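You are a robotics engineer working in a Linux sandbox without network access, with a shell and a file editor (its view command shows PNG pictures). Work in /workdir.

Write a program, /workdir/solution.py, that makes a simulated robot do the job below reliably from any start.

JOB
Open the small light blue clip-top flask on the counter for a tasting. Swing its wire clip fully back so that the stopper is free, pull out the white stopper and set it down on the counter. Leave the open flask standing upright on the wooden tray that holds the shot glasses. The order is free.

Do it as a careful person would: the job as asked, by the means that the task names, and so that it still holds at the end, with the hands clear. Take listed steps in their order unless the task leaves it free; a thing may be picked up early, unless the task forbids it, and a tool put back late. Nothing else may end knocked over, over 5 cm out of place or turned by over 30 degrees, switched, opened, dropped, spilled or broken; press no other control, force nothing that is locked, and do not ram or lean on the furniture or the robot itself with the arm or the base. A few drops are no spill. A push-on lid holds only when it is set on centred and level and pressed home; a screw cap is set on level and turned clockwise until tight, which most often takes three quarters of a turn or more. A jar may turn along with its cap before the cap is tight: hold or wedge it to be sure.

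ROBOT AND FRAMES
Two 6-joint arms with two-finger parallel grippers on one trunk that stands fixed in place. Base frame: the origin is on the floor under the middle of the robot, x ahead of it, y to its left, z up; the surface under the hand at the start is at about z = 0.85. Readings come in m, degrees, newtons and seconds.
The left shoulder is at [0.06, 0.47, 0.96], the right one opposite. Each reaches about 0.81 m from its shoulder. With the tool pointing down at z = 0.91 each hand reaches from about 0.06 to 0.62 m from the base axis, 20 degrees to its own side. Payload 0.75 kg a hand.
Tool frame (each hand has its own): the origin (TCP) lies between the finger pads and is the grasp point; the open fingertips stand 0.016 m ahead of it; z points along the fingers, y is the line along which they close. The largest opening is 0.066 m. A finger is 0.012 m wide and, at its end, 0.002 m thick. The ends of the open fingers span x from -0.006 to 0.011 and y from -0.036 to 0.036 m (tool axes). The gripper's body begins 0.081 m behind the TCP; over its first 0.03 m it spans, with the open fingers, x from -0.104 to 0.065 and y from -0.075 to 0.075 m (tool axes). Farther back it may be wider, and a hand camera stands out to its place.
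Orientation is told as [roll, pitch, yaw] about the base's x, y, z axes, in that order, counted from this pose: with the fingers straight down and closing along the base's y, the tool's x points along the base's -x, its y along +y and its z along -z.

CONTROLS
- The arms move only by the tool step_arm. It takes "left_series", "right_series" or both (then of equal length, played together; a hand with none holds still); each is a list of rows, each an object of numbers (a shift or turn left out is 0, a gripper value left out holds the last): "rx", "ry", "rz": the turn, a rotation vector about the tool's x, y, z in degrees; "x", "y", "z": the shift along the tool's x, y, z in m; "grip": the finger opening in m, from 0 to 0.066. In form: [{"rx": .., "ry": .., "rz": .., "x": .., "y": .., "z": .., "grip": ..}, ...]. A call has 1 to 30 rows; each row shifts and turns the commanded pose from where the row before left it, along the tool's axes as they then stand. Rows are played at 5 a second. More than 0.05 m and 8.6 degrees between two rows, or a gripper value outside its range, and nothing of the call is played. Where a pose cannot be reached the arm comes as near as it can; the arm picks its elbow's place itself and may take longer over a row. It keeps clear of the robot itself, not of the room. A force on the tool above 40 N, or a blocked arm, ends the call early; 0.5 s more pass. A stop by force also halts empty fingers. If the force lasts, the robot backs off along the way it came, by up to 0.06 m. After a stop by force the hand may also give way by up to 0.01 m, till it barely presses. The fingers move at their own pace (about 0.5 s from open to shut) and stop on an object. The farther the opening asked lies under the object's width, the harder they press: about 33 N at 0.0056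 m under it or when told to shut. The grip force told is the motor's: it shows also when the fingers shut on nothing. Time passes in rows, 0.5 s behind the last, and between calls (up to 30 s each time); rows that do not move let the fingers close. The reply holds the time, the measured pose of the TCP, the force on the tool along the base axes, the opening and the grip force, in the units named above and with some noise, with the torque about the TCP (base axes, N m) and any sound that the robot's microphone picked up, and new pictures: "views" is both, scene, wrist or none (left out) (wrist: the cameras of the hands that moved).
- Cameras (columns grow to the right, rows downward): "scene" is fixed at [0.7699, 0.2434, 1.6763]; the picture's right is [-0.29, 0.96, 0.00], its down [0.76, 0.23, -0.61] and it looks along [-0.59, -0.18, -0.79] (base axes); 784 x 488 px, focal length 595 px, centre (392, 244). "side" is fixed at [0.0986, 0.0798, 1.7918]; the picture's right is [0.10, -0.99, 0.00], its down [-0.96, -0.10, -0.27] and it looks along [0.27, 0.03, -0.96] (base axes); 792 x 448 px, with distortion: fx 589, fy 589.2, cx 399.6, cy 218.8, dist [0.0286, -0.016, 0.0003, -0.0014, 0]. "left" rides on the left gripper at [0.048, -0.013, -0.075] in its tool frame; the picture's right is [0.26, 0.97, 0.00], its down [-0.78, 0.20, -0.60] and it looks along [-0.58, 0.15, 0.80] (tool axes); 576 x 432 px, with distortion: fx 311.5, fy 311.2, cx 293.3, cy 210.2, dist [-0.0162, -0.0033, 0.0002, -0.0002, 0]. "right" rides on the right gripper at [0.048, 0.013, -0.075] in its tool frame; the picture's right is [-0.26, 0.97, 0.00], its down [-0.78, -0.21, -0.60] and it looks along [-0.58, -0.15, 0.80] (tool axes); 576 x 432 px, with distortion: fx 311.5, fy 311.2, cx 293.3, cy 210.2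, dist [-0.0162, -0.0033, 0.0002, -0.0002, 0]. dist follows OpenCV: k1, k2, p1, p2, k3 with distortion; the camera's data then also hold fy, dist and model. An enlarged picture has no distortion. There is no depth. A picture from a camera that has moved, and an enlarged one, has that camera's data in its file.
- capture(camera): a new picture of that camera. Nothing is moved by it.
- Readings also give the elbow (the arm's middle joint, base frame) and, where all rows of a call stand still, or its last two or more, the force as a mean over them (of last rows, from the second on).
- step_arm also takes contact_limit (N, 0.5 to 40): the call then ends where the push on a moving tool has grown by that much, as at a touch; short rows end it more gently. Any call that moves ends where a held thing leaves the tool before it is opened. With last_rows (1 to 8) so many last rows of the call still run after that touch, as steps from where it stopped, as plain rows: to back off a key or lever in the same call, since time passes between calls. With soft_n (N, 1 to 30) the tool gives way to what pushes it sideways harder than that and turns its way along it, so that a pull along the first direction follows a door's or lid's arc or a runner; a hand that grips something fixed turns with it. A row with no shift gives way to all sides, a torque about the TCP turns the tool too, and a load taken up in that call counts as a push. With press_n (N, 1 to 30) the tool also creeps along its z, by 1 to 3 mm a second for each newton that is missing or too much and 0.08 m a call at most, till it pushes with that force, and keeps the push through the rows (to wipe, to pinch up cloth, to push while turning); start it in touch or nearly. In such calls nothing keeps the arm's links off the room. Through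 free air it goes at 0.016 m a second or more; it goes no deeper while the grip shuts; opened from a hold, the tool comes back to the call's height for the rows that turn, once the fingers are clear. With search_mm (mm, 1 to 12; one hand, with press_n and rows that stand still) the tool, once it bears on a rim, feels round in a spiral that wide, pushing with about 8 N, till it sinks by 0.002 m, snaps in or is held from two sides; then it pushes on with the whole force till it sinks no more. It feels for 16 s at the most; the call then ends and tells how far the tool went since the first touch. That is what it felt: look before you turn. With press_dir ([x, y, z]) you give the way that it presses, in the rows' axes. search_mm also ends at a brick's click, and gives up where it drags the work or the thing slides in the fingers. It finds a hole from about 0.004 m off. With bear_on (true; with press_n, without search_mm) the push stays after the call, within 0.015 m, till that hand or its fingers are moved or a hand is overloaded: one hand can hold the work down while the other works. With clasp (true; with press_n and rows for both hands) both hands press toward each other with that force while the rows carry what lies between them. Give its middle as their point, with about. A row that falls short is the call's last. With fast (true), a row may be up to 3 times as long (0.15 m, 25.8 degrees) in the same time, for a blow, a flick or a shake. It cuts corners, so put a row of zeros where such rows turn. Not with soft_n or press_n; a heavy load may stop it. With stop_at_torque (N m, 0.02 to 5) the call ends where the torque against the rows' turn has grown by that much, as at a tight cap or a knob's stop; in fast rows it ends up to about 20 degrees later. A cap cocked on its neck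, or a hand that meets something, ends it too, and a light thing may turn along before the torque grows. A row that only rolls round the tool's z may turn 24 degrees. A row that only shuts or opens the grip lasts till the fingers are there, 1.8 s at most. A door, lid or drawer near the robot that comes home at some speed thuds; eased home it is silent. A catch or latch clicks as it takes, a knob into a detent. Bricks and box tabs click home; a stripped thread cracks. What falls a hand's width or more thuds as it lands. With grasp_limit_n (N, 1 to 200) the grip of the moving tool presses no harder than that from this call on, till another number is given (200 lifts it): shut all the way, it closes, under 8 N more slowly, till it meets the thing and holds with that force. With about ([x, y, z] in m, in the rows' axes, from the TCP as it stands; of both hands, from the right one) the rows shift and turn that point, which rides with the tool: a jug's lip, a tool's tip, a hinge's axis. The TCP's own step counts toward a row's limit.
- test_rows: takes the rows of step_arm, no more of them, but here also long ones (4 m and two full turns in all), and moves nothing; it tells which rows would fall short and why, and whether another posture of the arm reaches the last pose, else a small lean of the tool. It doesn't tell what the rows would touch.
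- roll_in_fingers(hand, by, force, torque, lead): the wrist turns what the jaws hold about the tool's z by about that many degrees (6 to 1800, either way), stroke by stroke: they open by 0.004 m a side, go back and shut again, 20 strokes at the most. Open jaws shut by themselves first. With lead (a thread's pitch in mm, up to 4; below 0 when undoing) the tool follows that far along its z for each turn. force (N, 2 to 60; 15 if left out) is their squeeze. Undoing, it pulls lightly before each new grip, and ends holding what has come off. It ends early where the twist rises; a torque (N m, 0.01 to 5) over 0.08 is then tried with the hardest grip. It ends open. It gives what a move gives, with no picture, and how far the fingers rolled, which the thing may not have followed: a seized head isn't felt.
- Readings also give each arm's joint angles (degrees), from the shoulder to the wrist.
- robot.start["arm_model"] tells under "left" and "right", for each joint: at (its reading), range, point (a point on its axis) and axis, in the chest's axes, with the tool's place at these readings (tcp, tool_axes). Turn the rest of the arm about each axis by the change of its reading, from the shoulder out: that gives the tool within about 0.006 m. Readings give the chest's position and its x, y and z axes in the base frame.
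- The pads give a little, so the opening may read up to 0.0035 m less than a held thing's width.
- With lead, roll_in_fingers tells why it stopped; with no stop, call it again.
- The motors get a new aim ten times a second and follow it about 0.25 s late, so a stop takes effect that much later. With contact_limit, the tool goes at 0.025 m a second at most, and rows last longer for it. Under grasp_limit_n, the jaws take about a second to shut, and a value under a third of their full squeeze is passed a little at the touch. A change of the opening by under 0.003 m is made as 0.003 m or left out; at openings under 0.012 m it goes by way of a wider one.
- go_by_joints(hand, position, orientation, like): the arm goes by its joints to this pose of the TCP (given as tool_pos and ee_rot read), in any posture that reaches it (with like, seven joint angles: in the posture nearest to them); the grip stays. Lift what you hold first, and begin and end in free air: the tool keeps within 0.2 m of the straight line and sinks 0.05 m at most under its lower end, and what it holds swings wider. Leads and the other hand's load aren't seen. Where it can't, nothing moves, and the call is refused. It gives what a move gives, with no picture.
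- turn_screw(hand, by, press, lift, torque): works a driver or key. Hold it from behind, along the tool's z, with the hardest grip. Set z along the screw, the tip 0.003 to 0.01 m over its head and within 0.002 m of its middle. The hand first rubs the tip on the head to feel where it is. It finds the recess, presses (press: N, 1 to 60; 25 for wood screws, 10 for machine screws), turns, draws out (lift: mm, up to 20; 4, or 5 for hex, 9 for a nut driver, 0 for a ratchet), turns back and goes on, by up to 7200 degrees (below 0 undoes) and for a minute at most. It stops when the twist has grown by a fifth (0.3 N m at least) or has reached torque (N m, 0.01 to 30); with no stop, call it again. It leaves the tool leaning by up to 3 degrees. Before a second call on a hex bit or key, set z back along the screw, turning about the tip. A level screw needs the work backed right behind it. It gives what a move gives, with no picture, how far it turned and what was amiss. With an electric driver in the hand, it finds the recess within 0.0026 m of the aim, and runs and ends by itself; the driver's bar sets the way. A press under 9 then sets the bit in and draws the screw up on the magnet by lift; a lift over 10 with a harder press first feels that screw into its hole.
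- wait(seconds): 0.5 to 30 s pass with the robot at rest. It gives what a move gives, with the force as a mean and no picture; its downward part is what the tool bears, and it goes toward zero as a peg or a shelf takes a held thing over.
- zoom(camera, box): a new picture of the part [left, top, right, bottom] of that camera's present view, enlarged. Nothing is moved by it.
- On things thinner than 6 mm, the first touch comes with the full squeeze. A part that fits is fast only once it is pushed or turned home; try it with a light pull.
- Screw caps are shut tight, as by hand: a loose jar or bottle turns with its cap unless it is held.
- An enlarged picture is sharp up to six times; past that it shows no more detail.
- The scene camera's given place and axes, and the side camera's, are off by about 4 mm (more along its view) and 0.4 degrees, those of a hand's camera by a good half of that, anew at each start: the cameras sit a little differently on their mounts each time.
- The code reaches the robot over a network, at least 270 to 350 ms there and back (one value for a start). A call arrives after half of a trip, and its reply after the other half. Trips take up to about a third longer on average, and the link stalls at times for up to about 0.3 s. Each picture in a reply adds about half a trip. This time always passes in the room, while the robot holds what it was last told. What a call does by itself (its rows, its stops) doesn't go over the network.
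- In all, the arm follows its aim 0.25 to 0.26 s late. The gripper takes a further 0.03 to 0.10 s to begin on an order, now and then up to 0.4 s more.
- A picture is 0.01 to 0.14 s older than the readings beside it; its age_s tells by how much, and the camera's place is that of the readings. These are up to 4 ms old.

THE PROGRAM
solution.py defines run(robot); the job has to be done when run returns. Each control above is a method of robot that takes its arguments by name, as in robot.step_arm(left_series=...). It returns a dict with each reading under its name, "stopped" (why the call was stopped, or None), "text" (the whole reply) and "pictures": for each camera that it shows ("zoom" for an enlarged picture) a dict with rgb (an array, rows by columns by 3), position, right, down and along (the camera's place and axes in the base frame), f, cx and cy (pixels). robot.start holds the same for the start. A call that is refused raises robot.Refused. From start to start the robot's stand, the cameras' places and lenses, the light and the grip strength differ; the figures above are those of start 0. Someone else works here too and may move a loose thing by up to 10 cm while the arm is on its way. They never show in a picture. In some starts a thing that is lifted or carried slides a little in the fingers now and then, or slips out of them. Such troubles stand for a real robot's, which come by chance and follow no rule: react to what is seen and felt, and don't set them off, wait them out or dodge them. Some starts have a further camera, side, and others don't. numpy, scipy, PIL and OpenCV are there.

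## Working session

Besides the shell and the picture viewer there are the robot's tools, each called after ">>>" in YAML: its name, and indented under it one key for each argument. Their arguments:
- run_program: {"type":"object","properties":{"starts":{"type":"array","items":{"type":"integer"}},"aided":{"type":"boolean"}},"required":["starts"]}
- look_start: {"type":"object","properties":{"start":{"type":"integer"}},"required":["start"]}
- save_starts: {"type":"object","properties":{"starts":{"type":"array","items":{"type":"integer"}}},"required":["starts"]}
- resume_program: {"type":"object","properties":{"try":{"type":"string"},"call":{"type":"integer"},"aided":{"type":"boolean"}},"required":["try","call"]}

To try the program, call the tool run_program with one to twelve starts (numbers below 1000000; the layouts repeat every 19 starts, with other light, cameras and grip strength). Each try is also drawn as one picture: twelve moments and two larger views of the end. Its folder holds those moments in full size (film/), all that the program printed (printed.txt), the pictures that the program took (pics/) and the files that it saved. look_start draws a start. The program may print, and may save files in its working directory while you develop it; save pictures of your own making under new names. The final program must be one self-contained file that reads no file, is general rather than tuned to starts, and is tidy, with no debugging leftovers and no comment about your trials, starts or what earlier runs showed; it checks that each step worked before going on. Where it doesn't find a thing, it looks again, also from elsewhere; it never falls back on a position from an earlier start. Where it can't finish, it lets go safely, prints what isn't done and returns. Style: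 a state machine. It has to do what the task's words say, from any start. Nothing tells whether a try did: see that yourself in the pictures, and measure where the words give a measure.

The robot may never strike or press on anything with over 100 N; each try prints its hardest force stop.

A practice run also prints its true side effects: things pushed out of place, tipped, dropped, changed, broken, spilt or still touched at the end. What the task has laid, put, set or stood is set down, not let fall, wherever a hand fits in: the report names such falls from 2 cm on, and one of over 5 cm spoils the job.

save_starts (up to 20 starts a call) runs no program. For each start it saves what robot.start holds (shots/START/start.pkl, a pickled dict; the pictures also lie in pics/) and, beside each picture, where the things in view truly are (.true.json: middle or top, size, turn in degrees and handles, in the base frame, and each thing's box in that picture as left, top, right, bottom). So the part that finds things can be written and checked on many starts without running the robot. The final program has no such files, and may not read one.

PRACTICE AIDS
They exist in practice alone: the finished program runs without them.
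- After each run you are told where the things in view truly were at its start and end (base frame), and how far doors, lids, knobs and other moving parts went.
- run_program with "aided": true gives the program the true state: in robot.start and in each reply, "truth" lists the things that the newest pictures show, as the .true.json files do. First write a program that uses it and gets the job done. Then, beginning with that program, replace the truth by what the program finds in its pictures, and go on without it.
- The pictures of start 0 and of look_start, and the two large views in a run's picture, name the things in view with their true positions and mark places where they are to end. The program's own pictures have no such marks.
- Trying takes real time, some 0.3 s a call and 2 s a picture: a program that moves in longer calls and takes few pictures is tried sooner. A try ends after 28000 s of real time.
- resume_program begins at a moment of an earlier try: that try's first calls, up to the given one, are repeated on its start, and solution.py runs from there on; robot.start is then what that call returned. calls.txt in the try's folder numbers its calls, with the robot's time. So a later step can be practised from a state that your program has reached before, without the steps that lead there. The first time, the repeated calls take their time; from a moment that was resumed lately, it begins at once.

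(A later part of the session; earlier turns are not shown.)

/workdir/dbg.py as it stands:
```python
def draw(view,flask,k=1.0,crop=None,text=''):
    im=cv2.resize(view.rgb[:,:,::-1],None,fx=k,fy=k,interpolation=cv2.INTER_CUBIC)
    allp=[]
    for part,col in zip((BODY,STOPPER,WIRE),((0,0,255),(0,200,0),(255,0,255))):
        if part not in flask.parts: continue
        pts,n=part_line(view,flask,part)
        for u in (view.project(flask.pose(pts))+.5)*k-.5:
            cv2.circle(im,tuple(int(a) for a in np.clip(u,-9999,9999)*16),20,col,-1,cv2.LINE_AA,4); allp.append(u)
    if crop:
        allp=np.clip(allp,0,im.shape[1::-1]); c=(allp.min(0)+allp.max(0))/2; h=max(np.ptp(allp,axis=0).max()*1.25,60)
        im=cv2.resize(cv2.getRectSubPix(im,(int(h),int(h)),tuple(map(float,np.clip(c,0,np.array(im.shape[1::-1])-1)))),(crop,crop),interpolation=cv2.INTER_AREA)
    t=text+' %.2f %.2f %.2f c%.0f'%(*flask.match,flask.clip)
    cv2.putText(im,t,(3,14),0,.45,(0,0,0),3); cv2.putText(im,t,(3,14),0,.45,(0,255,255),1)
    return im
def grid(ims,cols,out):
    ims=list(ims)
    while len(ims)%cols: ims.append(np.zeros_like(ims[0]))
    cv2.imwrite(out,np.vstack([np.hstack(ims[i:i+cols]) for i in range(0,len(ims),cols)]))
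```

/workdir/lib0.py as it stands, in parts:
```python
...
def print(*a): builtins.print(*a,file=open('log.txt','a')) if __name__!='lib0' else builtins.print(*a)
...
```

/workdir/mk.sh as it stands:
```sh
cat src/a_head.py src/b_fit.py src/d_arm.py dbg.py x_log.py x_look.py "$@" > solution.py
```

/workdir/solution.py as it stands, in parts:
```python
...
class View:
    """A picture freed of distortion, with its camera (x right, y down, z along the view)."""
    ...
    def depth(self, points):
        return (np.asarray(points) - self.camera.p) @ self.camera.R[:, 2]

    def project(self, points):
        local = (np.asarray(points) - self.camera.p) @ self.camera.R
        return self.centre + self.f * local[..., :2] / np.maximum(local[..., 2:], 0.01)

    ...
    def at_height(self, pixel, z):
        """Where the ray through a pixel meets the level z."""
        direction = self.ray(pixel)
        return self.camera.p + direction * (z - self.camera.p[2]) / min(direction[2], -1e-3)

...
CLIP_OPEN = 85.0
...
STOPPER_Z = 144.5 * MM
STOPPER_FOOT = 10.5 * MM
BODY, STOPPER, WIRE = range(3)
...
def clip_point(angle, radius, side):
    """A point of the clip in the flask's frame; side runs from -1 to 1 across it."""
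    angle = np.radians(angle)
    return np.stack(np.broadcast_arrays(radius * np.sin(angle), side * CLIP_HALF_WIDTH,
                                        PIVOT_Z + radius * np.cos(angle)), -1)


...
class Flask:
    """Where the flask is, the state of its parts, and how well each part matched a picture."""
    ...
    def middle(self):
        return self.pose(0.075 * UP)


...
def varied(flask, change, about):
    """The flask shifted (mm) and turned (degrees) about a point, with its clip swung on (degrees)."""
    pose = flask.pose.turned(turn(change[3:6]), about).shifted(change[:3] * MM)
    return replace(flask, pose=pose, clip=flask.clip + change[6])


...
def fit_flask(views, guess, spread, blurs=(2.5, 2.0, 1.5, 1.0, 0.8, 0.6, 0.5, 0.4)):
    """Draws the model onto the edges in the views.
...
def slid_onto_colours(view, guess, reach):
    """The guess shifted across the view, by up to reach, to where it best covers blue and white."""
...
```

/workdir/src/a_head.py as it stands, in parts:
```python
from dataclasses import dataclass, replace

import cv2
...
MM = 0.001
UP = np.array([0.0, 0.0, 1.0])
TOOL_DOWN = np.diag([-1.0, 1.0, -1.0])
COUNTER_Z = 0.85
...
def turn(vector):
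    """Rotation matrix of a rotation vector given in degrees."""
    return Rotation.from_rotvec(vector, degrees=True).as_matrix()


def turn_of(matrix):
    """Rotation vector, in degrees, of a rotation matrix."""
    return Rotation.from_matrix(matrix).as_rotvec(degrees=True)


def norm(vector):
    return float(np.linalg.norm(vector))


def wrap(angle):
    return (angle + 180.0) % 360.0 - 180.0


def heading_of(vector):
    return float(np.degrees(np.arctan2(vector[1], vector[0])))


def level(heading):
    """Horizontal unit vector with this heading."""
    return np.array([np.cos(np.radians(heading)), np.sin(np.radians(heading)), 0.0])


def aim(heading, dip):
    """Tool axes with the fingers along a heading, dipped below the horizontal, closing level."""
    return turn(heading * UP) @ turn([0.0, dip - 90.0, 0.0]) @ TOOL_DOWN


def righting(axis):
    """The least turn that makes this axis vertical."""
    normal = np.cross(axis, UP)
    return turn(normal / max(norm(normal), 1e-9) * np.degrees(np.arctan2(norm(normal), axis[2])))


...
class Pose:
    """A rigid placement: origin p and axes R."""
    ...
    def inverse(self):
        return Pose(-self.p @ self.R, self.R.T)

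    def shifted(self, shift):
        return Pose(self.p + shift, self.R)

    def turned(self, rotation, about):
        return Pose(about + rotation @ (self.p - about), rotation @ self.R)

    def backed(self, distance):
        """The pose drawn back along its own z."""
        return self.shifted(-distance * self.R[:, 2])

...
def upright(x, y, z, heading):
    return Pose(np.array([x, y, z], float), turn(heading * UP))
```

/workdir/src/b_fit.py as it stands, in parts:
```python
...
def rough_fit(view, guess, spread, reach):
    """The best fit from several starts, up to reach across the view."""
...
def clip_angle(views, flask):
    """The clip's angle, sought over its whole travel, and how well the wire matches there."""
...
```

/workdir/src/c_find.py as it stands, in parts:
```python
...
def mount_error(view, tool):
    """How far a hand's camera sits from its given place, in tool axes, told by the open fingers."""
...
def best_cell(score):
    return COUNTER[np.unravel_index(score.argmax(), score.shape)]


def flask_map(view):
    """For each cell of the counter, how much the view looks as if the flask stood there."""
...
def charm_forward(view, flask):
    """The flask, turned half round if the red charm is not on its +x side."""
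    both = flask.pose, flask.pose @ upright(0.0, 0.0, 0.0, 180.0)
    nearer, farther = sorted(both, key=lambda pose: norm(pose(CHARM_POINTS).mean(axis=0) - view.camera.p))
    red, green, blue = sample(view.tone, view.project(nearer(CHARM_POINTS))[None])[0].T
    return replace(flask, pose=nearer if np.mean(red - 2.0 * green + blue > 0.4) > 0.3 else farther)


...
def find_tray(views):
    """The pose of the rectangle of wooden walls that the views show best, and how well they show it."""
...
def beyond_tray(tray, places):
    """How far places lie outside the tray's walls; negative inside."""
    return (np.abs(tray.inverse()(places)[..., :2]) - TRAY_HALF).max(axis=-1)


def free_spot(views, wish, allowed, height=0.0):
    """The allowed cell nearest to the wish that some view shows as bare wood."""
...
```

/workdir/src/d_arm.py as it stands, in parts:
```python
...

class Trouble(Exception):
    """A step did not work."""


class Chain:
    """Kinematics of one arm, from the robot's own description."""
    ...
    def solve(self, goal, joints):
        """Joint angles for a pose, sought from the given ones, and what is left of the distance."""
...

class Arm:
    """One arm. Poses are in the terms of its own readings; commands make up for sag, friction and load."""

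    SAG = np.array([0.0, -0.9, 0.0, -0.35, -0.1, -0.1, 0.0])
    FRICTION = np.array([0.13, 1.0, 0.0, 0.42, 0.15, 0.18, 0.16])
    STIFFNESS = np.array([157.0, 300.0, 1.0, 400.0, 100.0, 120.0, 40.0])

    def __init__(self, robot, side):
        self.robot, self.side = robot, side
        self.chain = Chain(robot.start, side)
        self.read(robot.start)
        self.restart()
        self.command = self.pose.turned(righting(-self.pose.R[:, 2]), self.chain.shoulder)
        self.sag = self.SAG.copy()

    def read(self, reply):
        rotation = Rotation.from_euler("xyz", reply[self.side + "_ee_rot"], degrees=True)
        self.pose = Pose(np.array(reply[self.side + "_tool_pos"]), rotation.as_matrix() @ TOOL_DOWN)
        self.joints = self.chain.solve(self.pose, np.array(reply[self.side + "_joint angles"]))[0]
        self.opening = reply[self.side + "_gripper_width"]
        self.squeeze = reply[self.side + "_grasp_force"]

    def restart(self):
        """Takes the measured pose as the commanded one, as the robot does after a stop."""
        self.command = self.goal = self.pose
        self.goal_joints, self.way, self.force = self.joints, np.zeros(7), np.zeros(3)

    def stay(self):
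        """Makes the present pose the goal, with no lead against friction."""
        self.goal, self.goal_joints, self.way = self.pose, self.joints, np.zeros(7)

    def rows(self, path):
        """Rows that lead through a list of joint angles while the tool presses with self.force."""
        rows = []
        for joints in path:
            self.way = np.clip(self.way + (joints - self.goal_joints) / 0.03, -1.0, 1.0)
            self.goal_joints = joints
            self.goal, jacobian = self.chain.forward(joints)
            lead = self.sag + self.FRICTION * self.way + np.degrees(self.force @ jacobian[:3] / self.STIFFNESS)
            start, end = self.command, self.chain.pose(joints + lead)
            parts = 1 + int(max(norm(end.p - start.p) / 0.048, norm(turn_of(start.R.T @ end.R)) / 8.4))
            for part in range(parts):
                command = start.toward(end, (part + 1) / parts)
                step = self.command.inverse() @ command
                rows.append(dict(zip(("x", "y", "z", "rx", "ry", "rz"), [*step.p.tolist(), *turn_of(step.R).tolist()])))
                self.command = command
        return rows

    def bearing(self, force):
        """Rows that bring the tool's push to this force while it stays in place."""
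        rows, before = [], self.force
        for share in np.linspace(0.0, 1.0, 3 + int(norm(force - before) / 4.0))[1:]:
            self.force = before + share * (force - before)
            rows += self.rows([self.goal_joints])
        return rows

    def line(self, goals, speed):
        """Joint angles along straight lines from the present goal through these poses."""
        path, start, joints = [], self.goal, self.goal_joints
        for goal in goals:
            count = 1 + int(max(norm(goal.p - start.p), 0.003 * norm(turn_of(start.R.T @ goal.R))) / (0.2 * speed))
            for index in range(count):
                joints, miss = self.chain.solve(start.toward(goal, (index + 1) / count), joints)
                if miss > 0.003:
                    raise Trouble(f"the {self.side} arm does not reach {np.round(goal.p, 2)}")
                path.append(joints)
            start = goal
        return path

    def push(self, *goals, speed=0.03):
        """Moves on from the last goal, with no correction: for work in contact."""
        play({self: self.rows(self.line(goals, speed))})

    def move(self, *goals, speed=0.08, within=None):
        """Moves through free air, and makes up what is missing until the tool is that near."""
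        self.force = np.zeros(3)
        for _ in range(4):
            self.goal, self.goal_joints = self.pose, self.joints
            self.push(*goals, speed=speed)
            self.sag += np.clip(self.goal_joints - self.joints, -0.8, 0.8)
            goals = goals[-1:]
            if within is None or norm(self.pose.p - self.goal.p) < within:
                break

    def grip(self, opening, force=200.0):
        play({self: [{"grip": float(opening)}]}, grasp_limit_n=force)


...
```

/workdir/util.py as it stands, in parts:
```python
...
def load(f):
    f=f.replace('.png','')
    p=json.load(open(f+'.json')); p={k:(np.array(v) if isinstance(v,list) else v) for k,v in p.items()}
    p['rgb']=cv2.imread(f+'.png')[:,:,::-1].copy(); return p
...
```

```bash
cd /workdir && python3 - <<'EOF'
p='src/d_arm.py'; s=open(p).read()
s=s[:s.index('class Arm:')]+'''class Arm:
    """One arm. Poses are in the terms of its own readings; commands make up for sag, friction and load."""

    SAG = np.array([0.0, -0.9, 0.0, -0.35, -0.1, -0.1, 0.0])
    FRICTION = np.array([0.13, 1.0, 0.0, 0.42, 0.15, 0.18, 0.16])
    STIFFNESS = np.array([157.0, 300.0, 1.0, 400.0, 100.0, 120.0, 40.0])

    def __init__(self, rig, side):
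        start = rig.robot.start
        self.rig, self.side = rig, side
        self.chain = Chain(start, side)
        self.read(start)
        self.restart()
        self.command = self.pose.turned(righting(-self.pose.R[:, 2]), self.chain.shoulder)
        self.trim = np.zeros(7)
        self.mount = mount_error(View(start["pictures"][side]), self.pose)
        self.flask = None

    def read(self, reply):
        rotation = Rotation.from_euler("xyz", reply[self.side + "_ee_rot"], degrees=True)
        self.pose = Pose(np.array(reply[self.side + "_tool_pos"]), rotation.as_matrix() @ TOOL_DOWN)
        self.joints = self.chain.solve(self.pose, np.array(reply[self.side + "_joint angles"]))[0]
        self.opening = reply[self.side + "_gripper_width"]
        self.squeeze = reply[self.side + "_grasp_force"]

    @property
    def holding(self):
        return self.squeeze > 12.0 and 0.008 < self.opening < 0.045

    @property
    def outward(self):
        return level(heading_of(self.pose.p - self.chain.shoulder))

    def reaches(self, pose):
        return self.chain.solve(pose, self.joints)[1] < 0.002

    def restart(self):
        """Takes the measured pose as the commanded one, as the robot does after a stop."""
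        self.stay()
        self.command = self.pose

    def stay(self):
        """Makes the present pose the goal, with no push and no lead against friction."""
        self.goal, self.goal_joints = self.pose, self.joints
        self.way, self.force = np.zeros(7), np.zeros(3)

    def rows(self, path, stride=0.048):
        """Rows that lead through a list of joint angles while the tool presses with self.force."""
        rows = []
        for joints in path:
            self.way = np.clip(self.way + (joints - self.goal_joints) / 0.03, -1.0, 1.0)
            self.goal_joints = joints
            self.goal, jacobian = self.chain.forward(joints)
            lead = self.SAG + self.trim + self.FRICTION * self.way
            lead += np.degrees(self.force @ jacobian[:3] / self.STIFFNESS)
            start, end = self.command, self.chain.pose(joints + lead)
            parts = 1 + int(max(norm(end.p - start.p) / stride, norm(turn_of(start.R.T @ end.R)) / 8.4))
            for part in range(parts):
                command = start.toward(end, (part + 1) / parts)
                step = self.command.inverse() @ command
                rows.append(dict(zip(("x", "y", "z", "rx", "ry", "rz"), np.append(step.p, turn_of(step.R)).tolist())))
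                self.command = command
        return rows

    def bearing(self, force):
        """Rows that bring the tool's push to this force while it stays in place."""
        self.force = force
        return self.rows([self.goal_joints], stride=0.005)

    def line(self, goals, speed):
        """Joint angles along straight lines from the present goal through these poses."""
        path, start, joints = [], self.goal, self.goal_joints
        for goal in goals:
            count = 1 + int(max(norm(goal.p - start.p), 0.003 * norm(turn_of(start.R.T @ goal.R))) / (0.2 * speed))
            for index in range(count):
                joints, miss = self.chain.solve(start.toward(goal, (index + 1) / count), joints)
                if miss > 0.003:
                    raise Trouble(f"the {self.side} arm does not reach {np.round(goal.p, 2)}")
                path.append(joints)
            start = goal
        return path

    def push(self, *goals, speed=0.03):
        """Moves on from the last goal, with no correction: for work in contact."""
        self.rig.play({self: self.rows(self.line(goals, speed))})

    def move(self, *goals, speed=0.08, within=np.inf):
        """Moves through free air, and makes up what is missing until the tool is that near."""
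        for _ in range(3):
            self.stay()
            self.push(*goals, speed=speed)
            most = 0.3 + 0.7 * self.FRICTION
            self.trim = np.clip(self.trim + 0.7 * (self.goal_joints - self.joints), -most, most)
            if norm(self.pose.p - self.goal.p) < within:
                break
            goals = goals[-1:]

    def touch_down(self, depth):
        """Goes down in small steps until the tool is held up; tells whether it was within that depth."""
        self.stay()
        for _ in range(int(depth / 0.003) + 2):
            self.push(self.goal.shifted(-0.003 * UP))
            if self.pose.p[2] - self.goal.p[2] > 0.0035:
                return True
        return False

    def grip(self, opening, force=200.0):
        self.rig.play({self: [{"grip": float(min(opening, WIDE_OPEN))}]}, grasp_limit_n=force)

    def grasp(self):
        """Closes gently, then firmly; tells whether the fingers hold something."""
        self.grip(0.0, force=8.0)
        self.grip(0.0)
        return self.holding

    def let_go(self, opening=WIDE_OPEN):
        self.rig.relax(self)
        self.grip(self.opening + 0.008)
        self.grip(opening)


class Rig:
    """The robot's arms and cameras."""

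    def __init__(self, robot):
        self.robot = robot
        self.arms = {side: Arm(self, side) for side in ("left", "right")}
        self.fixed = [camera for camera in ("scene", "side") if camera in robot.start["pictures"]]

    def read(self, reply):
        for arm in self.arms.values():
            arm.read(reply)
        return reply

    def play(self, series, **options):
        """Plays the rows of one arm, or of both together, and lets them come to rest."""
        count = 1 + max(map(len, series.values()))
        series = {arm: rows + [{"x": 0.0}] * (count - len(rows)) for arm, rows in series.items()}
        for first in range(0, count, 30):
            batch = {arm.side + "_series": rows[first:first + 30] for arm, rows in series.items()}
            stopped = self.read(self.robot.step_arm(**batch, **options))["stopped"]
            if stopped:
                for arm in series:
                    arm.restart()
                raise Trouble(stopped)

    def relax(self, *arms):
        """Eases off whatever these arms press with, leaving them where they are."""
        for arm in arms:
            arm.stay()
        self.play({arm: arm.bearing(np.zeros(3)) for arm in arms})

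    def view(self, camera, box=None):
        """A new picture of a camera, or of a part of its view."""
        reply = self.robot.capture(camera=camera) if box is None else self.robot.zoom(camera=camera, box=box)
        picture = self.read(reply)["pictures"][camera if box is None else "zoom"]
        arm = self.arms.get(camera)
        return View(picture, arm.pose.R @ arm.mount if arm else 0.0)

    def close_up(self, camera, view, point, radius):
        """An enlarged picture of what lies within a radius of a point in the camera's present view."""
        half = np.clip(radius * view.f / max(view.depth(point), 0.02), 20.0, view.size[1] / 2.0)
        centre = np.clip(view.project(point), half, view.size - half)
        return self.view(camera, [int(edge) for edge in (*(centre - half), *(centre + half))])


'''
s=s.replace('''class Trouble(Exception):''','''WIDE_OPEN = 0.066


class Trouble(Exception):''')
open(p,'w').write(s)
p='src/a_head.py'; s=open(p).read()
s=s.replace('from dataclasses import dataclass, replace\n','''"""Opens the clip-top flask, lays its stopper on the counter and stands the flask on the tray.

The left hand is the holder, the right hand the opener. The holder takes the flask by the neck while
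the opener pushes the clip off its catch, then by the body while the opener swings the clip back and
pulls the stopper, and at last carries it to the tray. The arms' readings are too far off to be
shared, so each hand keeps its own estimate of the flask and works by its own camera.
"""
from collections import Counter
from dataclasses import dataclass, replace
from enum import Enum
''')
open(p,'w').write(s)
EOF
cat > src/e_job.py <<'EOF'
# ---------------------------------------------------------------- the job

@dataclass(frozen=True)
class Stance:
    """A tool's place at the flask, in mm, with y counted toward the arm's own side, and its aim in degrees."""
    x: float
    y: float
    z: float
    dip: float
    twist: float = 0.0

    def at(self, arm, back=0.0, flask=None):
        """The pose for this arm, drawn back on the level by a distance."""
        frame = flask or arm.flask.pose
        side = np.sign(frame.inverse()(arm.chain.shoulder)[1])
        heading = -side * (90.0 + self.twist)
        return frame @ Pose(MM * np.array([self.x, side * self.y, self.z]) - back * level(heading),
                            aim(heading, self.dip))


AT_NECK = Stance(-2.0, -16.0, 116.0, dip=28.0, twist=8.0)
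AT_BODY = Stance(1.0, 9.0, 95.0, dip=28.0, twist=8.0)
OVER_CATCH = Stance(24.5, 11.0, 174.0, dip=45.0)
AT_STOPPER = Stance(0.0, 3.0, 159.0, dip=45.0)
OVERLOOK = Stance(0.0, 35.0, 178.0, dip=45.0)
FINGERTIP = np.array([0.008, 0.0, 0.016])
CATCH_OPENING = 0.058
STOPPER_OPENING = 0.04
CLIP_FREE = 10.0
CLIP_BACK = 81.0
TRAVEL_Z = 1.07
CARRY_LIFT = TRAY_HEIGHT + 0.022
# Uncertainties of an estimate of the flask, in the terms of varied().
UNSURE = np.array([12.0, 12.0, 12.0, 4.0, 4.0, 3.0, 2.0])
JOSTLED = np.array([5.0, 5.0, 4.0, 3.0, 3.0, 5.0, 5.0])
NEAR = np.array([3.0, 3.0, 3.0, 2.0, 2.0, 2.0, 2.0])
STEADY = np.array([3.0, 3.0, 3.0, 0.7, 0.7, 1.0, 2.0])


class State(Enum):
    """The steps of the job; each value names the method that does it and returns the next state."""
    SURVEY = "survey"
    APPROACH = "approach"
    HOLD_NECK = "hold_neck"
    PRESENT = "present"
    RELEASE_CATCH = "release_catch"
    HOLD_BODY = "hold_body"
    SWING_CLIP = "swing_clip"
    PULL_STOPPER = "pull_stopper"
    LAY_STOPPER = "lay_stopper"
    CARRY = "carry"
    INSPECT = "inspect"
    RECOVER = "recover"
    DONE = "done"


class Job:
    MOST_VISITS = 8

    def __init__(self, robot):
        self.failures = (Trouble, robot.Refused)
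        self.rig = Rig(robot)
        self.holder, self.opener = self.rig.arms["left"], self.rig.arms["right"]
        self.views, self.tray = [], None
        self.standing = self.held = None
        self.body_grip = AT_BODY
        self.clip = 0.0
        self.stopper_out = self.stopper_laid = self.on_tray = False

    def run(self):
        state, visits, reason = State.SURVEY, Counter(), "a step had no effect"
        while state is not State.DONE and visits[state] < self.MOST_VISITS:
            visits[state] += 1
            try:
                state = getattr(self, state.value)()
            except self.failures as failure:
                state, reason = State.RECOVER, failure
        if state is not State.DONE:
            self.give_up(reason)

    # ------------------------------------------------------------ states

    def survey(self):
        """Finds the flask and the tray: with the fixed cameras, else with a hand's camera from above."""
        self.views = [self.rig.view(camera) for camera in self.rig.fixed]
        flask = self.spot_flask(dict(zip(self.rig.fixed, self.views)))
        self.tray = self.spot_tray(self.views)
        for arm, y in ((self.opener, -0.25), (self.holder, 0.2), (self.holder, 0.02)):
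            if flask and self.tray:
                break
            arm.move(Pose(np.array([0.3, y, 1.15]), TOOL_DOWN))
            self.views += [self.rig.view(camera) for camera in (*self.rig.fixed, arm.side)]
            flask = flask or self.spot_flask({arm.side: self.views[-1]})
            self.tray = self.tray or self.spot_tray(self.views)
        if not (flask and self.tray):
            raise Trouble(f"the {'tray' if flask else 'flask'} is not to be seen")
        self.holder.flask = self.opener.flask = flask
        return State.APPROACH

    def approach(self):
        """Parks the opener beside the flask and brings the holder up to it."""
        holder = self.holder
        self.opener.move(self.parking())
        self.travel(holder, AT_NECK.at(holder, back=0.1))
        self.look(holder, UNSURE, reach=0.06)
        holder.move(AT_NECK.at(holder, back=0.05))
        self.look(holder, NEAR, clip=True)
        return State.HOLD_NECK if self.clip < CLIP_FREE else State.HOLD_BODY

    def hold_neck(self):
        self.take_flask(AT_NECK)
        return State.PRESENT

    def present(self):
        """Brings the opener over the held flask; first moves the flask if it stands badly for two hands."""
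        holder, opener = self.holder, self.opener
        if not self.suits_both(holder.flask.pose):
            self.bring_to_middle()
        opener.flask = holder.flask
        opener.grip(CATCH_OPENING)
        self.travel(opener, OVERLOOK.at(opener, back=0.06))
        self.look(opener, UNSURE, reach=0.08)
        return State.RELEASE_CATCH if self.clip < CLIP_FREE else State.SWING_CLIP

    def release_catch(self):
        """Sets a fingertip on the stopper behind the clip's bar, and pushes harder until the bar gives way."""
        holder, opener = self.holder, self.opener
        opener.move(OVER_CATCH.at(opener, back=0.03))
        self.look(opener, NEAR)
        self.home_in(opener, OVER_CATCH)
        if not opener.touch_down(0.014):
            raise Trouble("the fingertip missed the stopper")
        forward, gap = opener.flask.pose.R[:, 0], opener.pose.p - holder.pose.p
        holder.stay()
        opener.stay()
        for force in np.arange(6.0, 37.0, 2.5):
            # Along an arm its joints' friction bears most of the load, so less of that part is commanded.
            push, brace = (force * (forward - 0.6 * (forward @ arm.outward) * arm.outward) for arm in (opener, holder))
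            self.rig.play({opener: opener.bearing(push - (2.0 + 0.1 * force) * UP),
                           holder: holder.bearing(-brace - 3.0 * UP)})
            if (opener.pose.p - holder.pose.p - gap) @ forward > 0.015:
                break
        self.rig.relax(holder, opener)
        opener.move(opener.pose.shifted(0.01 * UP - 0.003 * forward), OVERLOOK.at(opener))
        self.look(opener, JOSTLED, reach=0.04, clip=True)
        self.stand_upright()
        return State.HOLD_BODY if self.clip > CLIP_FREE else State.RELEASE_CATCH

    def hold_body(self):
        """Takes the flask under the clip's pivot, which leaves the clip its whole way."""
        holder = self.holder
        presented = holder.holding
        if presented:
            holder.let_go()
            self.look(holder, JOSTLED)
        holder.move(self.body_grip.at(holder, back=0.01))
        self.look(holder, NEAR)
        self.take_flask(self.body_grip)
        if self.stopper_out and self.clip > CLIP_BACK:
            return State.CARRY
        return State.SWING_CLIP if presented else State.PRESENT

    def swing_clip(self):
        """Leads the clip round to its stop with one finger, which moves in as it gets clear of the neck."""
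        opener = self.opener
        opener.grip(STOPPER_OPENING)
        opener.move(OVERLOOK.at(opener))
        frame = self.look(opener, JOSTLED, reach=0.04, clip=True).pose
        if self.clip < CLIP_FREE:
            raise Trouble("the clip is on its catch")
        axes, before = opener.goal.R, self.clip
        finger = axes @ FINGERTIP - 0.5 * STOPPER_OPENING * frame.R[:, 0]
        side = np.sign(frame.inverse()(opener.chain.shoulder)[1])
        angles = np.linspace(min(self.clip, 65.0) - 12.0, CLIP_OPEN + 14.0, 12)
        tips = clip_point(angles, np.interp(angles, (10.0, 40.0), (0.034, 0.03)),
                          side * np.interp(angles, (20.0, 50.0), (1.2, 0.2)))
        path = [Pose(tip - finger, axes) for tip in frame(tips)]
        opener.move(path[0].backed(0.012), within=0.002)
        opener.push(*path, speed=0.02)
        opener.move(opener.pose.shifted(0.012 * UP).backed(0.015), OVERLOOK.at(opener))
        self.look(opener, NEAR, clip=True)
        if self.clip > CLIP_BACK:
            return State.CARRY if self.stopper_out else State.PULL_STOPPER
        if self.clip > before + 5.0:
            return State.SWING_CLIP
        self.body_grip = replace(self.body_grip, z=max(self.body_grip.z - 3.0, AT_BODY.z - 6.0))
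        return State.HOLD_BODY

    def pull_stopper(self):
        """Grips the stopper's head and pulls harder, against the holder, until it comes up."""
        holder, opener = self.holder, self.opener
        opener.move(AT_STOPPER.at(opener).backed(0.015))
        self.look(opener, NEAR)
        self.home_in(opener, AT_STOPPER)
        if not opener.grasp():
            raise Trouble("the fingers missed the stopper")
        axis, gap = opener.flask.pose.R[:, 2], opener.pose.p - holder.pose.p
        holder.stay()
        opener.stay()
        for force in np.arange(8.0, 48.0, 3.0):
            self.rig.play({opener: opener.bearing(force * axis), holder: holder.bearing(-0.7 * force * axis)})
            if (opener.pose.p - holder.pose.p - gap) @ axis > 0.012:
                break
        else:
            raise Trouble("the stopper does not come out")
        self.rig.relax(holder, opener)
        if not opener.holding:
            raise Trouble("the fingers slid off the stopper")
        self.stopper_out = True
        return State.LAY_STOPPER

    def lay_stopper(self):
        """Stands the stopper on a bare place of the counter on the opener's side of the flask."""
        opener, frame = self.opener, self.opener.flask.pose
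        foot = self.holder.flask.pose.p
        away = -level(heading_of(opener.pose.R[:, 2]))
        allowed = ((COUNTER - foot) @ away > 0.1) & (beyond_tray(self.tray, COUNTER) > 0.1)
        shift = (free_spot(self.views, foot + 0.14 * away, allowed) - foot) * [1.0, 1.0, 0.0]
        over = AT_STOPPER.at(opener).shifted(righting(frame.R[:, 2]).T @ shift)
        opener.move(opener.pose.shifted(0.01 * UP), over.shifted(0.02 * UP),
                    over.shifted((0.012 + STOPPER_FOOT - STOPPER_Z) * frame.R[:, 2]))
        if not opener.touch_down(0.04):
            raise Trouble("the stopper met no counter")
        opener.let_go(STOPPER_OPENING)
        self.stopper_laid = True
        opener.move(opener.pose.shifted(0.06 * UP))
        return State.CARRY

    def carry(self):
        """Carries the flask over the tray's wall and stands it on a bare place near the middle."""
        holder = self.holder
        self.travel(self.opener, self.parking())
        toward = level(heading_of(holder.flask.pose.p - self.tray.p))
        spot = free_spot(self.views, self.tray.p + 0.04 * toward, beyond_tray(self.tray, COUNTER) < -0.07, TRAY_FLOOR)
        self.lift_flask()
        for _ in range(3):
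            goal = self.carried_to(spot)
            self.move_flask(goal.shifted((CARRY_LIFT - TRAY_FLOOR) * UP))
            tray = self.spot_tray([self.rig.view(camera) for camera in self.rig.fixed]) or self.tray
            if norm(tray.p - self.tray.p) < 0.025:
                break
            spot, self.tray = spot + tray.p - self.tray.p, tray
        self.set_down(goal)
        self.on_tray = True
        holder.let_go()
        return State.INSPECT

    def inspect(self):
        """Draws the holder back and sees whether the flask has stayed upright with its clip back."""
        holder = self.holder
        holder.move(holder.pose.shifted(-0.04 * level(heading_of(holder.pose.R[:, 2]))), speed=0.04)
        flask = self.look(holder, JOSTLED, clip=True)
        if (self.standing.inverse() @ flask.pose).tilt > 12.0 or self.clip < CLIP_BACK - 3.0:
            raise Trouble("the flask or its clip has not stayed as it was left")
        holder.move(holder.pose.shifted(0.12 * UP).backed(0.03))
        return State.DONE

    def recover(self):
        """Sets down what the hands hold and draws them back, so that all can be looked at afresh."""
        holder, opener = self.holder, self.opener
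        self.rig.relax(holder, opener)
        if opener.holding and self.stopper_out:
            return State.LAY_STOPPER
        opener.let_go()
        self.withdraw(opener)
        if holder.holding:
            self.move_flask(Pose(np.append(self.standing.p[:2], (holder.pose @ self.held).p[2]), self.standing.R))
            holder.touch_down(0.12)
        holder.let_go()
        self.withdraw(holder)
        return State.SURVEY

    def give_up(self, reason):
        try:
            self.recover()
        except self.failures as failure:
            print("The hands could not be drawn back:", failure)
        parts = {"the clip is not swung back": self.clip > CLIP_BACK, "the stopper is not out": self.stopper_out,
                 "the stopper is not set down on the counter": self.stopper_laid,
                 "the flask is not standing on the tray": self.on_tray}
        print(f"Not finished ({reason}):", "; ".join(part for part, done in parts.items() if not done))

    # ------------------------------------------------------------ looking

    def spot_flask(self, views):
        """The standing flask as the best of these cameras shows it, or None."""
        spread = np.array([15.0, 15.0, 0.5, 0.5, 0.5, 20.0, 1.0])
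        parts = (BODY, WIRE) if self.stopper_out else (BODY, STOPPER, WIRE)
        found = []
        for camera, view in views.items():
            score = flask_map(view)
            if score.max() > 0.25:
                foot = best_cell(score)
                close = self.rig.close_up(camera, view, foot + 0.08 * UP, 0.11)
                for heading in range(0, 360, 30):
                    guess = slid_onto_colours(close, Flask(upright(*foot, heading), self.clip, parts), 0.03)
                    shift = close.at_height(close.project(guess.top), COUNTER_Z + STOPPER_Z) - guess.top
                    fit = fit_flask([close], replace(guess, pose=guess.pose.shifted(shift)), spread)
                    found.append(charm_forward(close, fit))
        return max((flask for flask in found if flask.seen), key=lambda flask: sum(flask.match), default=None)

    @staticmethod
    def spot_tray(views):
        tray, score = find_tray(views)
        return tray if score > 0.09 else None

    def look(self, arm, spread, reach=0.02, clip=False):
        """Renews an arm's estimate of the flask with its camera; with clip, also the clip's angle."""
        parts = (BODY,) + (STOPPER,) * (not self.stopper_out) + (WIRE,) * (not clip)
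        view = self.rig.view(arm.side)
        flask = rough_fit(view, Flask(arm.flask.pose, self.clip, parts), spread, reach)
        views = [view, self.rig.close_up(arm.side, view, flask.pose([0.006, 0.0, 0.125]), 0.045)]
        flask = fit_flask(views, flask, spread, (1.5, 1.0, 0.7, 0.5, 0.4))
        if not flask.seen:
            raise Trouble(f"the {arm.side} camera does not find the flask where it was")
        if clip:
            angle, match = clip_angle(views, flask)
            self.clip = angle if match > 0.25 else self.clip
        arm.flask = flask
        return flask

    # ------------------------------------------------------------ moving

    def parking(self):
        pose = OVERLOOK.at(self.opener, back=0.15)
        return pose.shifted((TRAVEL_Z + 0.02 - pose.p[2]) * UP)

    @staticmethod
    def travel(arm, goal):
        """Goes to a pose by a way that lies above all that stands on the counter."""
        arm.move(*(pose.shifted(max(TRAVEL_Z - pose.p[2], 0.0) * UP) for pose in (arm.pose, goal)), goal)

    @staticmethod
    def withdraw(arm):
        if arm.pose.p[2] < TRAVEL_Z - 0.01:
            clear = arm.pose.backed(0.07)
            arm.move(clear, clear.shifted(max(TRAVEL_Z + 0.04 - clear.p[2], 0.0) * UP))

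    def home_in(self, arm, stance):
        """Moves and looks in turn until the tool has its place at the flask."""
        for _ in range(4):
            arm.move(Pose(stance.at(arm).p, arm.goal.R), speed=0.05, within=0.0015)
            self.look(arm, STEADY)
            miss = norm(stance.at(arm).p - arm.pose.p)
            if miss < 0.002:
                break
        if miss > 0.004:
            raise Trouble(f"the {arm.side} hand does not get to its place at the flask")

    def take_flask(self, stance):
        """Closes the holder on the flask and presses the flask lightly on what it stands on."""
        holder = self.holder
        self.home_in(holder, stance)
        self.standing = holder.flask.pose
        self.held = holder.pose.inverse() @ self.standing
        if not (holder.grasp() and holder.touch_down(0.015)):
            raise Trouble("the fingers missed the flask")

    def look_in_hand(self):
        """Sees how the flask now sits in the holder's fingers."""
        holder = self.holder
        if not holder.holding:
            raise Trouble("the flask has left the fingers")
        holder.flask = replace(holder.flask, pose=holder.pose @ self.held)
        flask = self.look(holder, JOSTLED)
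        self.held = holder.pose.inverse() @ flask.pose

    def move_flask(self, *poses):
        self.holder.move(*(pose @ self.held.inverse() for pose in poses), speed=0.06)

    def lift_flask(self):
        self.move_flask(self.standing.shifted(CARRY_LIFT * UP))
        self.look_in_hand()
        self.move_flask(self.standing.shifted(CARRY_LIFT * UP))

    def carried_to(self, spot):
        """The flask's standing pose at a spot, turned with the holder's waist so that the wrist keeps its posture."""
        shoulder = self.holder.chain.shoulder
        swing = turn((heading_of(spot - shoulder) - heading_of(self.standing.p - shoulder)) * UP)
        return Pose(spot + (self.standing.p[2] - COUNTER_Z) * UP, swing @ self.standing.R)

    def set_down(self, goal):
        """Lowers the held flask until it stands."""
        self.move_flask(goal.shifted(0.035 * UP))
        self.look_in_hand()
        self.move_flask(goal.shifted(0.015 * UP))
        if not self.holder.touch_down(0.045):
            raise Trouble("the flask met nothing to stand on")
        self.standing = self.holder.pose @ self.held
        self.holder.flask = replace(self.holder.flask, pose=self.standing)

    def stand_upright(self):
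        """Takes out the lean that the flask has got in the holder's fingers, and sets it on its foot."""
        self.look_in_hand()
        pose = self.holder.flask.pose
        axes = self.standing.R @ righting(self.standing.R.T @ pose.R[:, 2]) @ self.standing.R.T @ pose.R
        self.standing = Pose(pose.p, axes)
        self.move_flask(self.standing.shifted(0.002 * UP))
        self.holder.touch_down(0.015)
        self.holder.flask = replace(self.holder.flask, pose=self.holder.pose @ self.held)

    def suits_both(self, pose):
        """Whether the hands can work on the flask from opposite sides where it stands."""
        farthest = OVER_CATCH.at(self.opener, flask=pose).shifted(0.03 * self.opener.outward + 0.04 * UP)
        return abs(pose.R[0, 0]) > 0.9 and self.opener.reaches(farthest)

    def bring_to_middle(self):
        """Stands the flask on a bare place between the arms, with its hinge pointing from one to the other."""
        wish = 0.5 * (self.holder.chain.shoulder + self.opener.chain.shoulder) + [0.36, -0.05, 0.0]
        spot = free_spot(self.views, wish, beyond_tray(self.tray, COUNTER) > 0.09)
        square = turn(-0.5 * wrap(2.0 * self.standing.heading) * UP)
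        goal = Pose(self.carried_to(spot).p, square @ self.standing.R)
        self.opener.flask = replace(self.opener.flask, pose=goal)
        self.opener.move(self.parking())
        self.lift_flask()
        self.on_tray = False
        self.move_flask(goal.shifted(CARRY_LIFT * UP))
        self.set_down(goal)


def run(robot):
    Job(robot).run()
EOF
cat > x_spy.py <<'EOF'


import pickle, builtins, traceback
np.set_printoptions(suppress=True,linewidth=200,precision=4)
def log(*a): builtins.print(*a,file=open('log.txt','a'))
I=lambda v,k=1:' '.join('%.0f'%(a*k) for a in v)
J=lambda v,k=1:'['+' '.join('%.1f'%(a*k) for a in v)+']'
class Spy:
    def __init__(s,robot): s.r=robot; s.start=robot.start; s.Refused=robot.Refused; s.n=0; s.last=robot.start; s.views=[]
    def thing(s,name):
        for t in s.last.get('truth',[]):
            if name in t['name']: return t
    def __getattr__(s,name):
        def call(**kw):
            r=getattr(s.r,name)(**kw); s.n+=1; s.last=r
            heard=[l for l in r['text'].split('\n') if 'sound' in l or 'heard' in l]
            if name=='step_arm':
                f,c,st=s.thing('flask'),s.thing('wire clip'),s.thing('stopper')
                log('%d t%.0f'%(s.n,r['t']),*['%s%d [%s] F[%s] w%.1f g%.1f'%(h[0].upper(),len(kw[h+'_series']),I(r[h+'_tool_pos'],1000),I(r[h+'_contact_force']),r[h+'_gripper_width']*1000,r[h+'_grasp_force']) for h in ('left','right') if h+'_series' in kw],
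                    '| f[%s] y%.0f t%s'%(I(f['centre'],1000),f['yaw'],f['tilt']) if f else '', 'c%.1f'%c['now'] if c else '', 's[%s]'%I(st['centre'],1000) if st else '', r['stopped'] or '', *heard)
            elif heard: log(s.n,name,*heard)
            return r
        return call
def _wrap():
    for st in State:
        if st is State.DONE: continue
        def make(name,fn):
            def w(self):
                log('STATE',name,'call',self.rig.robot.n)
                try: return fn(self)
                except self.failures as e: log('TROUBLE',name,e); raise
            return w
        setattr(Job,st.value,make(st.value,getattr(Job,st.value)))
    view=Rig.view
    def v(self,*a,**k):
        r=view(self,*a,**k); self.robot.views=self.robot.views[-1:]+[r]; return r
    Rig.view=v
    look=Job.look
    def l(self,arm,spread,*a,**k):
        g=arm.flask; S=self.rig.robot; c0=self.clip
        try: return look(self,arm,spread,*a,**k)
        finally:
            f=replace(arm.flask,clip=self.clip); cv2.imwrite('look%03d.png'%S.n,draw(S.views[0],f,2,450,'%d %s'%(S.n,arm.side)))
            T=lambda f:(f.pose.p,f.pose.R,f.clip,f.parts)
            enc=lambda v:dict(rgb=cv2.imencode('.png',v.rgb)[1],f=v.f,cx=v.centre[0]+.5,cy=v.centre[1]+.5,position=v.camera.p,right=v.camera.R[:,0],down=v.camera.R[:,1],along=v.camera.R[:,2])
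            pickle.dump(dict(tag='',side=arm.side,tool=(arm.pose.p,arm.pose.R),opening=arm.opening,guess=T(replace(g,clip=c0)),fit=T(f),spread=spread,k=k,out=self.stopper_out,pics=[enc(v) for v in S.views],truth=[S.last.get('truth')]),open('look%03d.pkl'%S.n,'wb'))
            t=f.pose.inverse()@arm.pose
            log('  look',S.n,arm.side[0],'d',J(f.top-g.top,1000),'r',J(turn_of(f.pose.R@g.pose.R.T)),'m',I(f.match,100),'clip %.0f'%self.clip,'tool',J(t.p,1000),'h%.0f'%heading_of(t.R[:,2]))
    Job.look=l
    sf=Job.spot_flask
    def s(self,*a):
        f=sf(self,*a); log('  FLASK',f and (I(f.pose.p,1000),round(f.pose.heading),I(f.match,100))); return f
    Job.spot_flask=s
    G=globals(); ft,fs=find_tray,free_spot
    def t(*a):
        r=ft(*a); log('  TRAY',I(r[0].p,1000),round(r[0].heading),'%.2f'%r[1]); return r
    def p(*a):
        r=fs(*a); log('  SPOT',I(r,1000),'wish',I(a[1],1000)); return r
    G['find_tray'],G['free_spot']=t,p
_wrap()
def run(robot):
    j=Job(Spy(robot)); log('mounts',J(j.holder.mount,1000),J(j.opener.mount,1000)); j.run(); log('END trims',J(j.holder.trim),J(j.opener.trim))
EOF
echo 'cat src/[a-e]_*.py dbg.py x_spy.py "$@" > solution.py' > mk.sh; sh mk.sh; python3 -c "import solution"
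```

```text
(no output)
```

>>> run_program:
  starts: [0,1,5]
  aided: true

```text
start 0: the program crashed; ended at 1 s after 1 calls; force stops 0; side effects: none; picture: runs/020_start0/film.png
truly, at the start (base frame, m): wire clip middle [0.39, -0.06, 0.988], turned to 0.0 degrees (shut 0.0, open 85.0); blue clip top flask middle [0.386, -0.06, 0.92], turned -90.0 degrees; wooden tray middle [0.43, 0.2, 0.881], turned -90.0 degrees; bottle stopper middle [0.39, -0.06, 0.991], turned -90.0 degrees; shot glass middle [0.39, 0.31, 0.889], turned -90.0 degrees; shot glass middle [0.49, 0.31, 0.889], turned -90.0 degrees; certificate card middle [0.53, -0.36, 0.85], its own corners [[0.499, -0.293, 0.85], [0.485, -0.419, 0.85], [0.561, -0.427, 0.85], [0.574, -0.301, 0.85]], 100% lying open
truly, at the end (base frame, m): wire clip middle [0.39, -0.06, 0.988], turned to 0.0 degrees (shut 0.0, open 85.0); blue clip top flask middle [0.386, -0.06, 0.92], turned -90.0 degrees; wooden tray middle [0.43, 0.2, 0.881], turned -90.0 degrees; bottle stopper middle [0.39, -0.06, 0.991], turned -90.0 degrees; shot glass middle [0.39, 0.31, 0.889], turned -90.0 degrees; shot glass middle [0.49, 0.31, 0.889], turned -90.0 degrees; certificate card middle [0.53, -0.36, 0.85], its own corners [[0.499, -0.293, 0.85], [0.485, -0.419, 0.85], [0.561, -0.427, 0.85], [0.574, -0.301, 0.85]], 100% lying open
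truly, parts that move: wire clip turns from 0 (shut) to 85 (open) degrees: 0 at the start, 0 to 0 on the way, 0 at the end
Traceback (most recent call last):
  File "solution.py", line 1234, in run
    j=Job(Spy(robot)); log('mounts',J(j.holder.mount,1000),J(j.opener.mount,1000)); j.run(); log('END trims',J(j.holder.trim),J(j.opener.trim))
                                                                                    ~~~~~^^
  File "solution.py", line 807, in run
    state = getattr(self, state.value)()
  File "solution.py", line 1202, in w
    try: return fn(self)
                ~~^^^^^^
  File "solution.py", line 817, in survey
    self.views = [self.rig.view(camera) for camera in self.rig.fixed]
                  ~~~~~~~~~~~~~^^^^^^^^
  File "solution.py", line 1208, in v
    r=view(self,*a,**k); self.robot.views=self.robot.views[-1:]+[r]; return r
  File "solution.py", line 722, in view
    picture = self.read(reply)["pictures"][camera if box is None else "zoom"]
              ~~~~~~~~~^^^^^^^
  File "solution.py", line 698, in read
    arm.read(reply)
    ~~~~~~~~^^^^^^^
  File "solution.py", line 586, in read
    rotation = Rotation.from_euler("xyz", reply[self.side + "_ee_rot"], degrees=True)
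                                          ~~~~~^^^^^^^^^^^^^^^^^^^^^^^
KeyError: 'left_ee_rot'

start 1: the program crashed; ended at 1 s after 1 calls; force stops 0; side effects: none; picture: runs/020_start1/film.png
truly, at the start (base frame, m): wire clip middle [0.49, -0.01, 0.988], turned to 0.0 degrees (shut 0.0, open 85.0); blue clip top flask middle [0.486, -0.01, 0.92], turned -90.0 degrees; wooden tray middle [0.53, 0.25, 0.881], turned -90.0 degrees; bottle stopper middle [0.49, -0.01, 0.991], turned -90.0 degrees; shot glass middle [0.49, 0.36, 0.889], turned -90.0 degrees
truly, at the end (base frame, m): wire clip middle [0.49, -0.01, 0.988], turned to 0.0 degrees (shut 0.0, open 85.0); blue clip top flask middle [0.486, -0.01, 0.92], turned -90.0 degrees; wooden tray middle [0.53, 0.25, 0.881], turned -90.0 degrees; bottle stopper middle [0.49, -0.01, 0.991], turned -90.0 degrees; shot glass middle [0.49, 0.36, 0.889], turned -90.0 degrees
truly, parts that move: wire clip turns from 0 (shut) to 85 (open) degrees: 0 at the start, 0 to 0 on the way, 0 at the end
Traceback (most recent call last):
  File "solution.py", line 1234, in run
    j=Job(Spy(robot)); log('mounts',J(j.holder.mount,1000),J(j.opener.mount,1000)); j.run(); log('END trims',J(j.holder.trim),J(j.opener.trim))
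                                                                                    ~~~~~^^
  File "solution.py", line 807, in run
    state = getattr(self, state.value)()
  File "solution.py", line 1202, in w
    try: return fn(self)
                ~~^^^^^^
  File "solution.py", line 817, in survey
    self.views = [self.rig.view(camera) for camera in self.rig.fixed]
                  ~~~~~~~~~~~~~^^^^^^^^
  File "solution.py", line 1208, in v
    r=view(self,*a,**k); self.robot.views=self.robot.views[-1:]+[r]; return r
  File "solution.py", line 722, in view
    picture = self.read(reply)["pictures"][camera if box is None else "zoom"]
              ~~~~~~~~~^^^^^^^
  File "solution.py", line 698, in read
    arm.read(reply)
    ~~~~~~~~^^^^^^^
  File "solution.py", line 586, in read
    rotation = Rotation.from_euler("xyz", reply[self.side + "_ee_rot"], degrees=True)
                                          ~~~~~^^^^^^^^^^^^^^^^^^^^^^^
KeyError: 'left_ee_rot'

start 5: the program crashed; ended at 1 s after 1 calls; force stops 0; side effects: none; picture: runs/020_start5/film.png
truly, at the start (base frame, m): wire clip middle [0.44, -0.06, 0.988], turned to 0.0 degrees (shut 0.0, open 85.0); blue clip top flask middle [0.436, -0.06, 0.92], turned -90.0 degrees; wooden tray middle [0.48, 0.2, 0.881], turned -90.0 degrees; bottle stopper middle [0.44, -0.06, 0.991], turned -90.0 degrees; kitchen scale tare button middle [0.554, -0.805, 0.869], slid to -0.0 (shut 0.0, open 0.002); shot glass middle [0.44, 0.31, 0.889], turned -90.0 degrees; ceramic tasting cup middle [0.58, -0.6, 0.879], turned -90.0 degrees; kitchen scale middle [0.64, -0.75, 0.859], turned -90.0 degrees; shot glass middle [0.54, 0.31, 0.889], turned -90.0 degrees; funnel middle [0.58, -0.96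, 0.912], turned -60.0 degrees; certificate card middle [0.6, -0.5, 0.85], its own corners [[0.558, -0.439, 0.85], [0.566, -0.566, 0.85], [0.642, -0.561, 0.85], [0.633, -0.434, 0.85]], 100% lying open
truly, at the end (base frame, m): wire clip middle [0.44, -0.06, 0.988], turned to 0.0 degrees (shut 0.0, open 85.0); blue clip top flask middle [0.436, -0.06, 0.92], turned -90.0 degrees; wooden tray middle [0.48, 0.2, 0.881], turned -90.0 degrees; bottle stopper middle [0.44, -0.06, 0.991], turned -90.0 degrees; kitchen scale tare button middle [0.554, -0.805, 0.869], slid to -0.0 (shut 0.0, open 0.002); shot glass middle [0.44, 0.31, 0.889], turned -90.0 degrees; ceramic tasting cup middle [0.58, -0.6, 0.879], turned -90.0 degrees; kitchen scale middle [0.64, -0.75, 0.859], turned -90.0 degrees; shot glass middle [0.54, 0.31, 0.889], turned -90.0 degrees; funnel middle [0.58, -0.96, 0.912], turned -60.0 degrees; certificate card middle [0.6, -0.5, 0.85], its own corners [[0.558, -0.439, 0.85], [0.566, -0.566, 0.85], [0.642, -0.561, 0.85], [0.633, -0.434, 0.85]], 100% lying open
truly, parts that move: wire clip turns from 0 (shut) to 85 (open) degrees: 0 at the start, 0 to 0 on the way, 0 at the end; kitchen scale tare button slides from 0 (shut) to 2 (open) mm: -0 at the start, -0 to -0 on the way, -0 at the end
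Traceback (most recent call last):
  File "solution.py", line 1234, in run
    j=Job(Spy(robot)); log('mounts',J(j.holder.mount,1000),J(j.opener.mount,1000)); j.run(); log('END trims',J(j.holder.trim),J(j.opener.trim))
                                                                                    ~~~~~^^
  File "solution.py", line 807, in run
    state = getattr(self, state.value)()
  File "solution.py", line 1202, in w
    try: return fn(self)
                ~~^^^^^^
  File "solution.py", line 817, in survey
    self.views = [self.rig.view(camera) for camera in self.rig.fixed]
                  ~~~~~~~~~~~~~^^^^^^^^
  File "solution.py", line 1208, in v
    r=view(self,*a,**k); self.robot.views=self.robot.views[-1:]+[r]; return r
  File "solution.py", line 722, in view
    picture = self.read(reply)["pictures"][camera if box is None else "zoom"]
              ~~~~~~~~~^^^^^^^
  File "solution.py", line 698, in read
    arm.read(reply)
    ~~~~~~~~^^^^^^^
  File "solution.py", line 586, in read
    rotation = Rotation.from_euler("xyz", reply[self.side + "_ee_rot"], degrees=True)
                                          ~~~~~^^^^^^^^^^^^^^^^^^^^^^^
KeyError: 'left_ee_rot'
```

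```bash
cd /workdir && python3 - <<'EOF'
p='src/d_arm.py'; s=open(p).read()
s=s.replace('''    def read(self, reply):
        for arm in self.arms.values():
            arm.read(reply)
        return reply

''','').replace('''            stopped = self.read(self.robot.step_arm(**batch, **options))["stopped"]
            if stopped:
                for arm in series:
                    arm.restart()
                raise Trouble(stopped)''','''            reply = self.robot.step_arm(**batch, **options)
            for arm in self.arms.values():
                arm.read(reply)
            if reply["stopped"]:
                for arm in series:
                    arm.restart()
                raise Trouble(reply["stopped"])''').replace('self.read(reply)["pictures"]','reply["pictures"]')
open(p,'w').write(s)
EOF
sh mk.sh; wc -l src/*.py
```

```text
  104 src/a_head.py
  299 src/b_fit.py
  111 src/c_find.py
  215 src/d_arm.py
  422 src/e_job.py
 1151 total
```

>>> run_program:
  starts: [1]
  aided: true

```text
start 1: the program ran to its end; ended at 490 s after 343 calls; force stops 0; side effects: none; picture: runs/021_start1/film.png
truly, at the start (base frame, m): wire clip middle [0.49, -0.01, 0.988], turned to 0.0 degrees (shut 0.0, open 85.0); blue clip top flask middle [0.486, -0.01, 0.92], turned -90.0 degrees; wooden tray middle [0.53, 0.25, 0.881], turned -90.0 degrees; bottle stopper middle [0.49, -0.01, 0.991], turned -90.0 degrees; shot glass middle [0.49, 0.36, 0.889], turned -90.0 degrees
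truly, at the end (base frame, m): wire clip middle [0.337, -0.048, 0.988], turned to 0.0 degrees (shut 0.0, open 85.0); blue clip top flask middle [0.334, -0.048, 0.92], turned -92.0 degrees; wooden tray middle [0.53, 0.25, 0.881], turned -90.0 degrees; bottle stopper middle [0.337, -0.048, 0.991], turned -92.0 degrees; certificate card middle [0.63, -0.31, 0.85], its own corners [[0.599, -0.243, 0.85], [0.585, -0.369, 0.85], [0.661, -0.377, 0.85], [0.674, -0.251, 0.85]], 100% lying open
truly, parts that move: wire clip turns from 0 (shut) to 85 (open) degrees: 0 at the start, 0 to 0 on the way, 0 at the end; top base unit drawer slides from 0 (shut) to 475 (open) mm: 0 at the start, 0 to 0 on the way, 0 at the end
Not finished (a step had no effect): the clip is not swung back; the stopper is not out; the stopper is not set down on the counter; the flask is not standing on the tray
```

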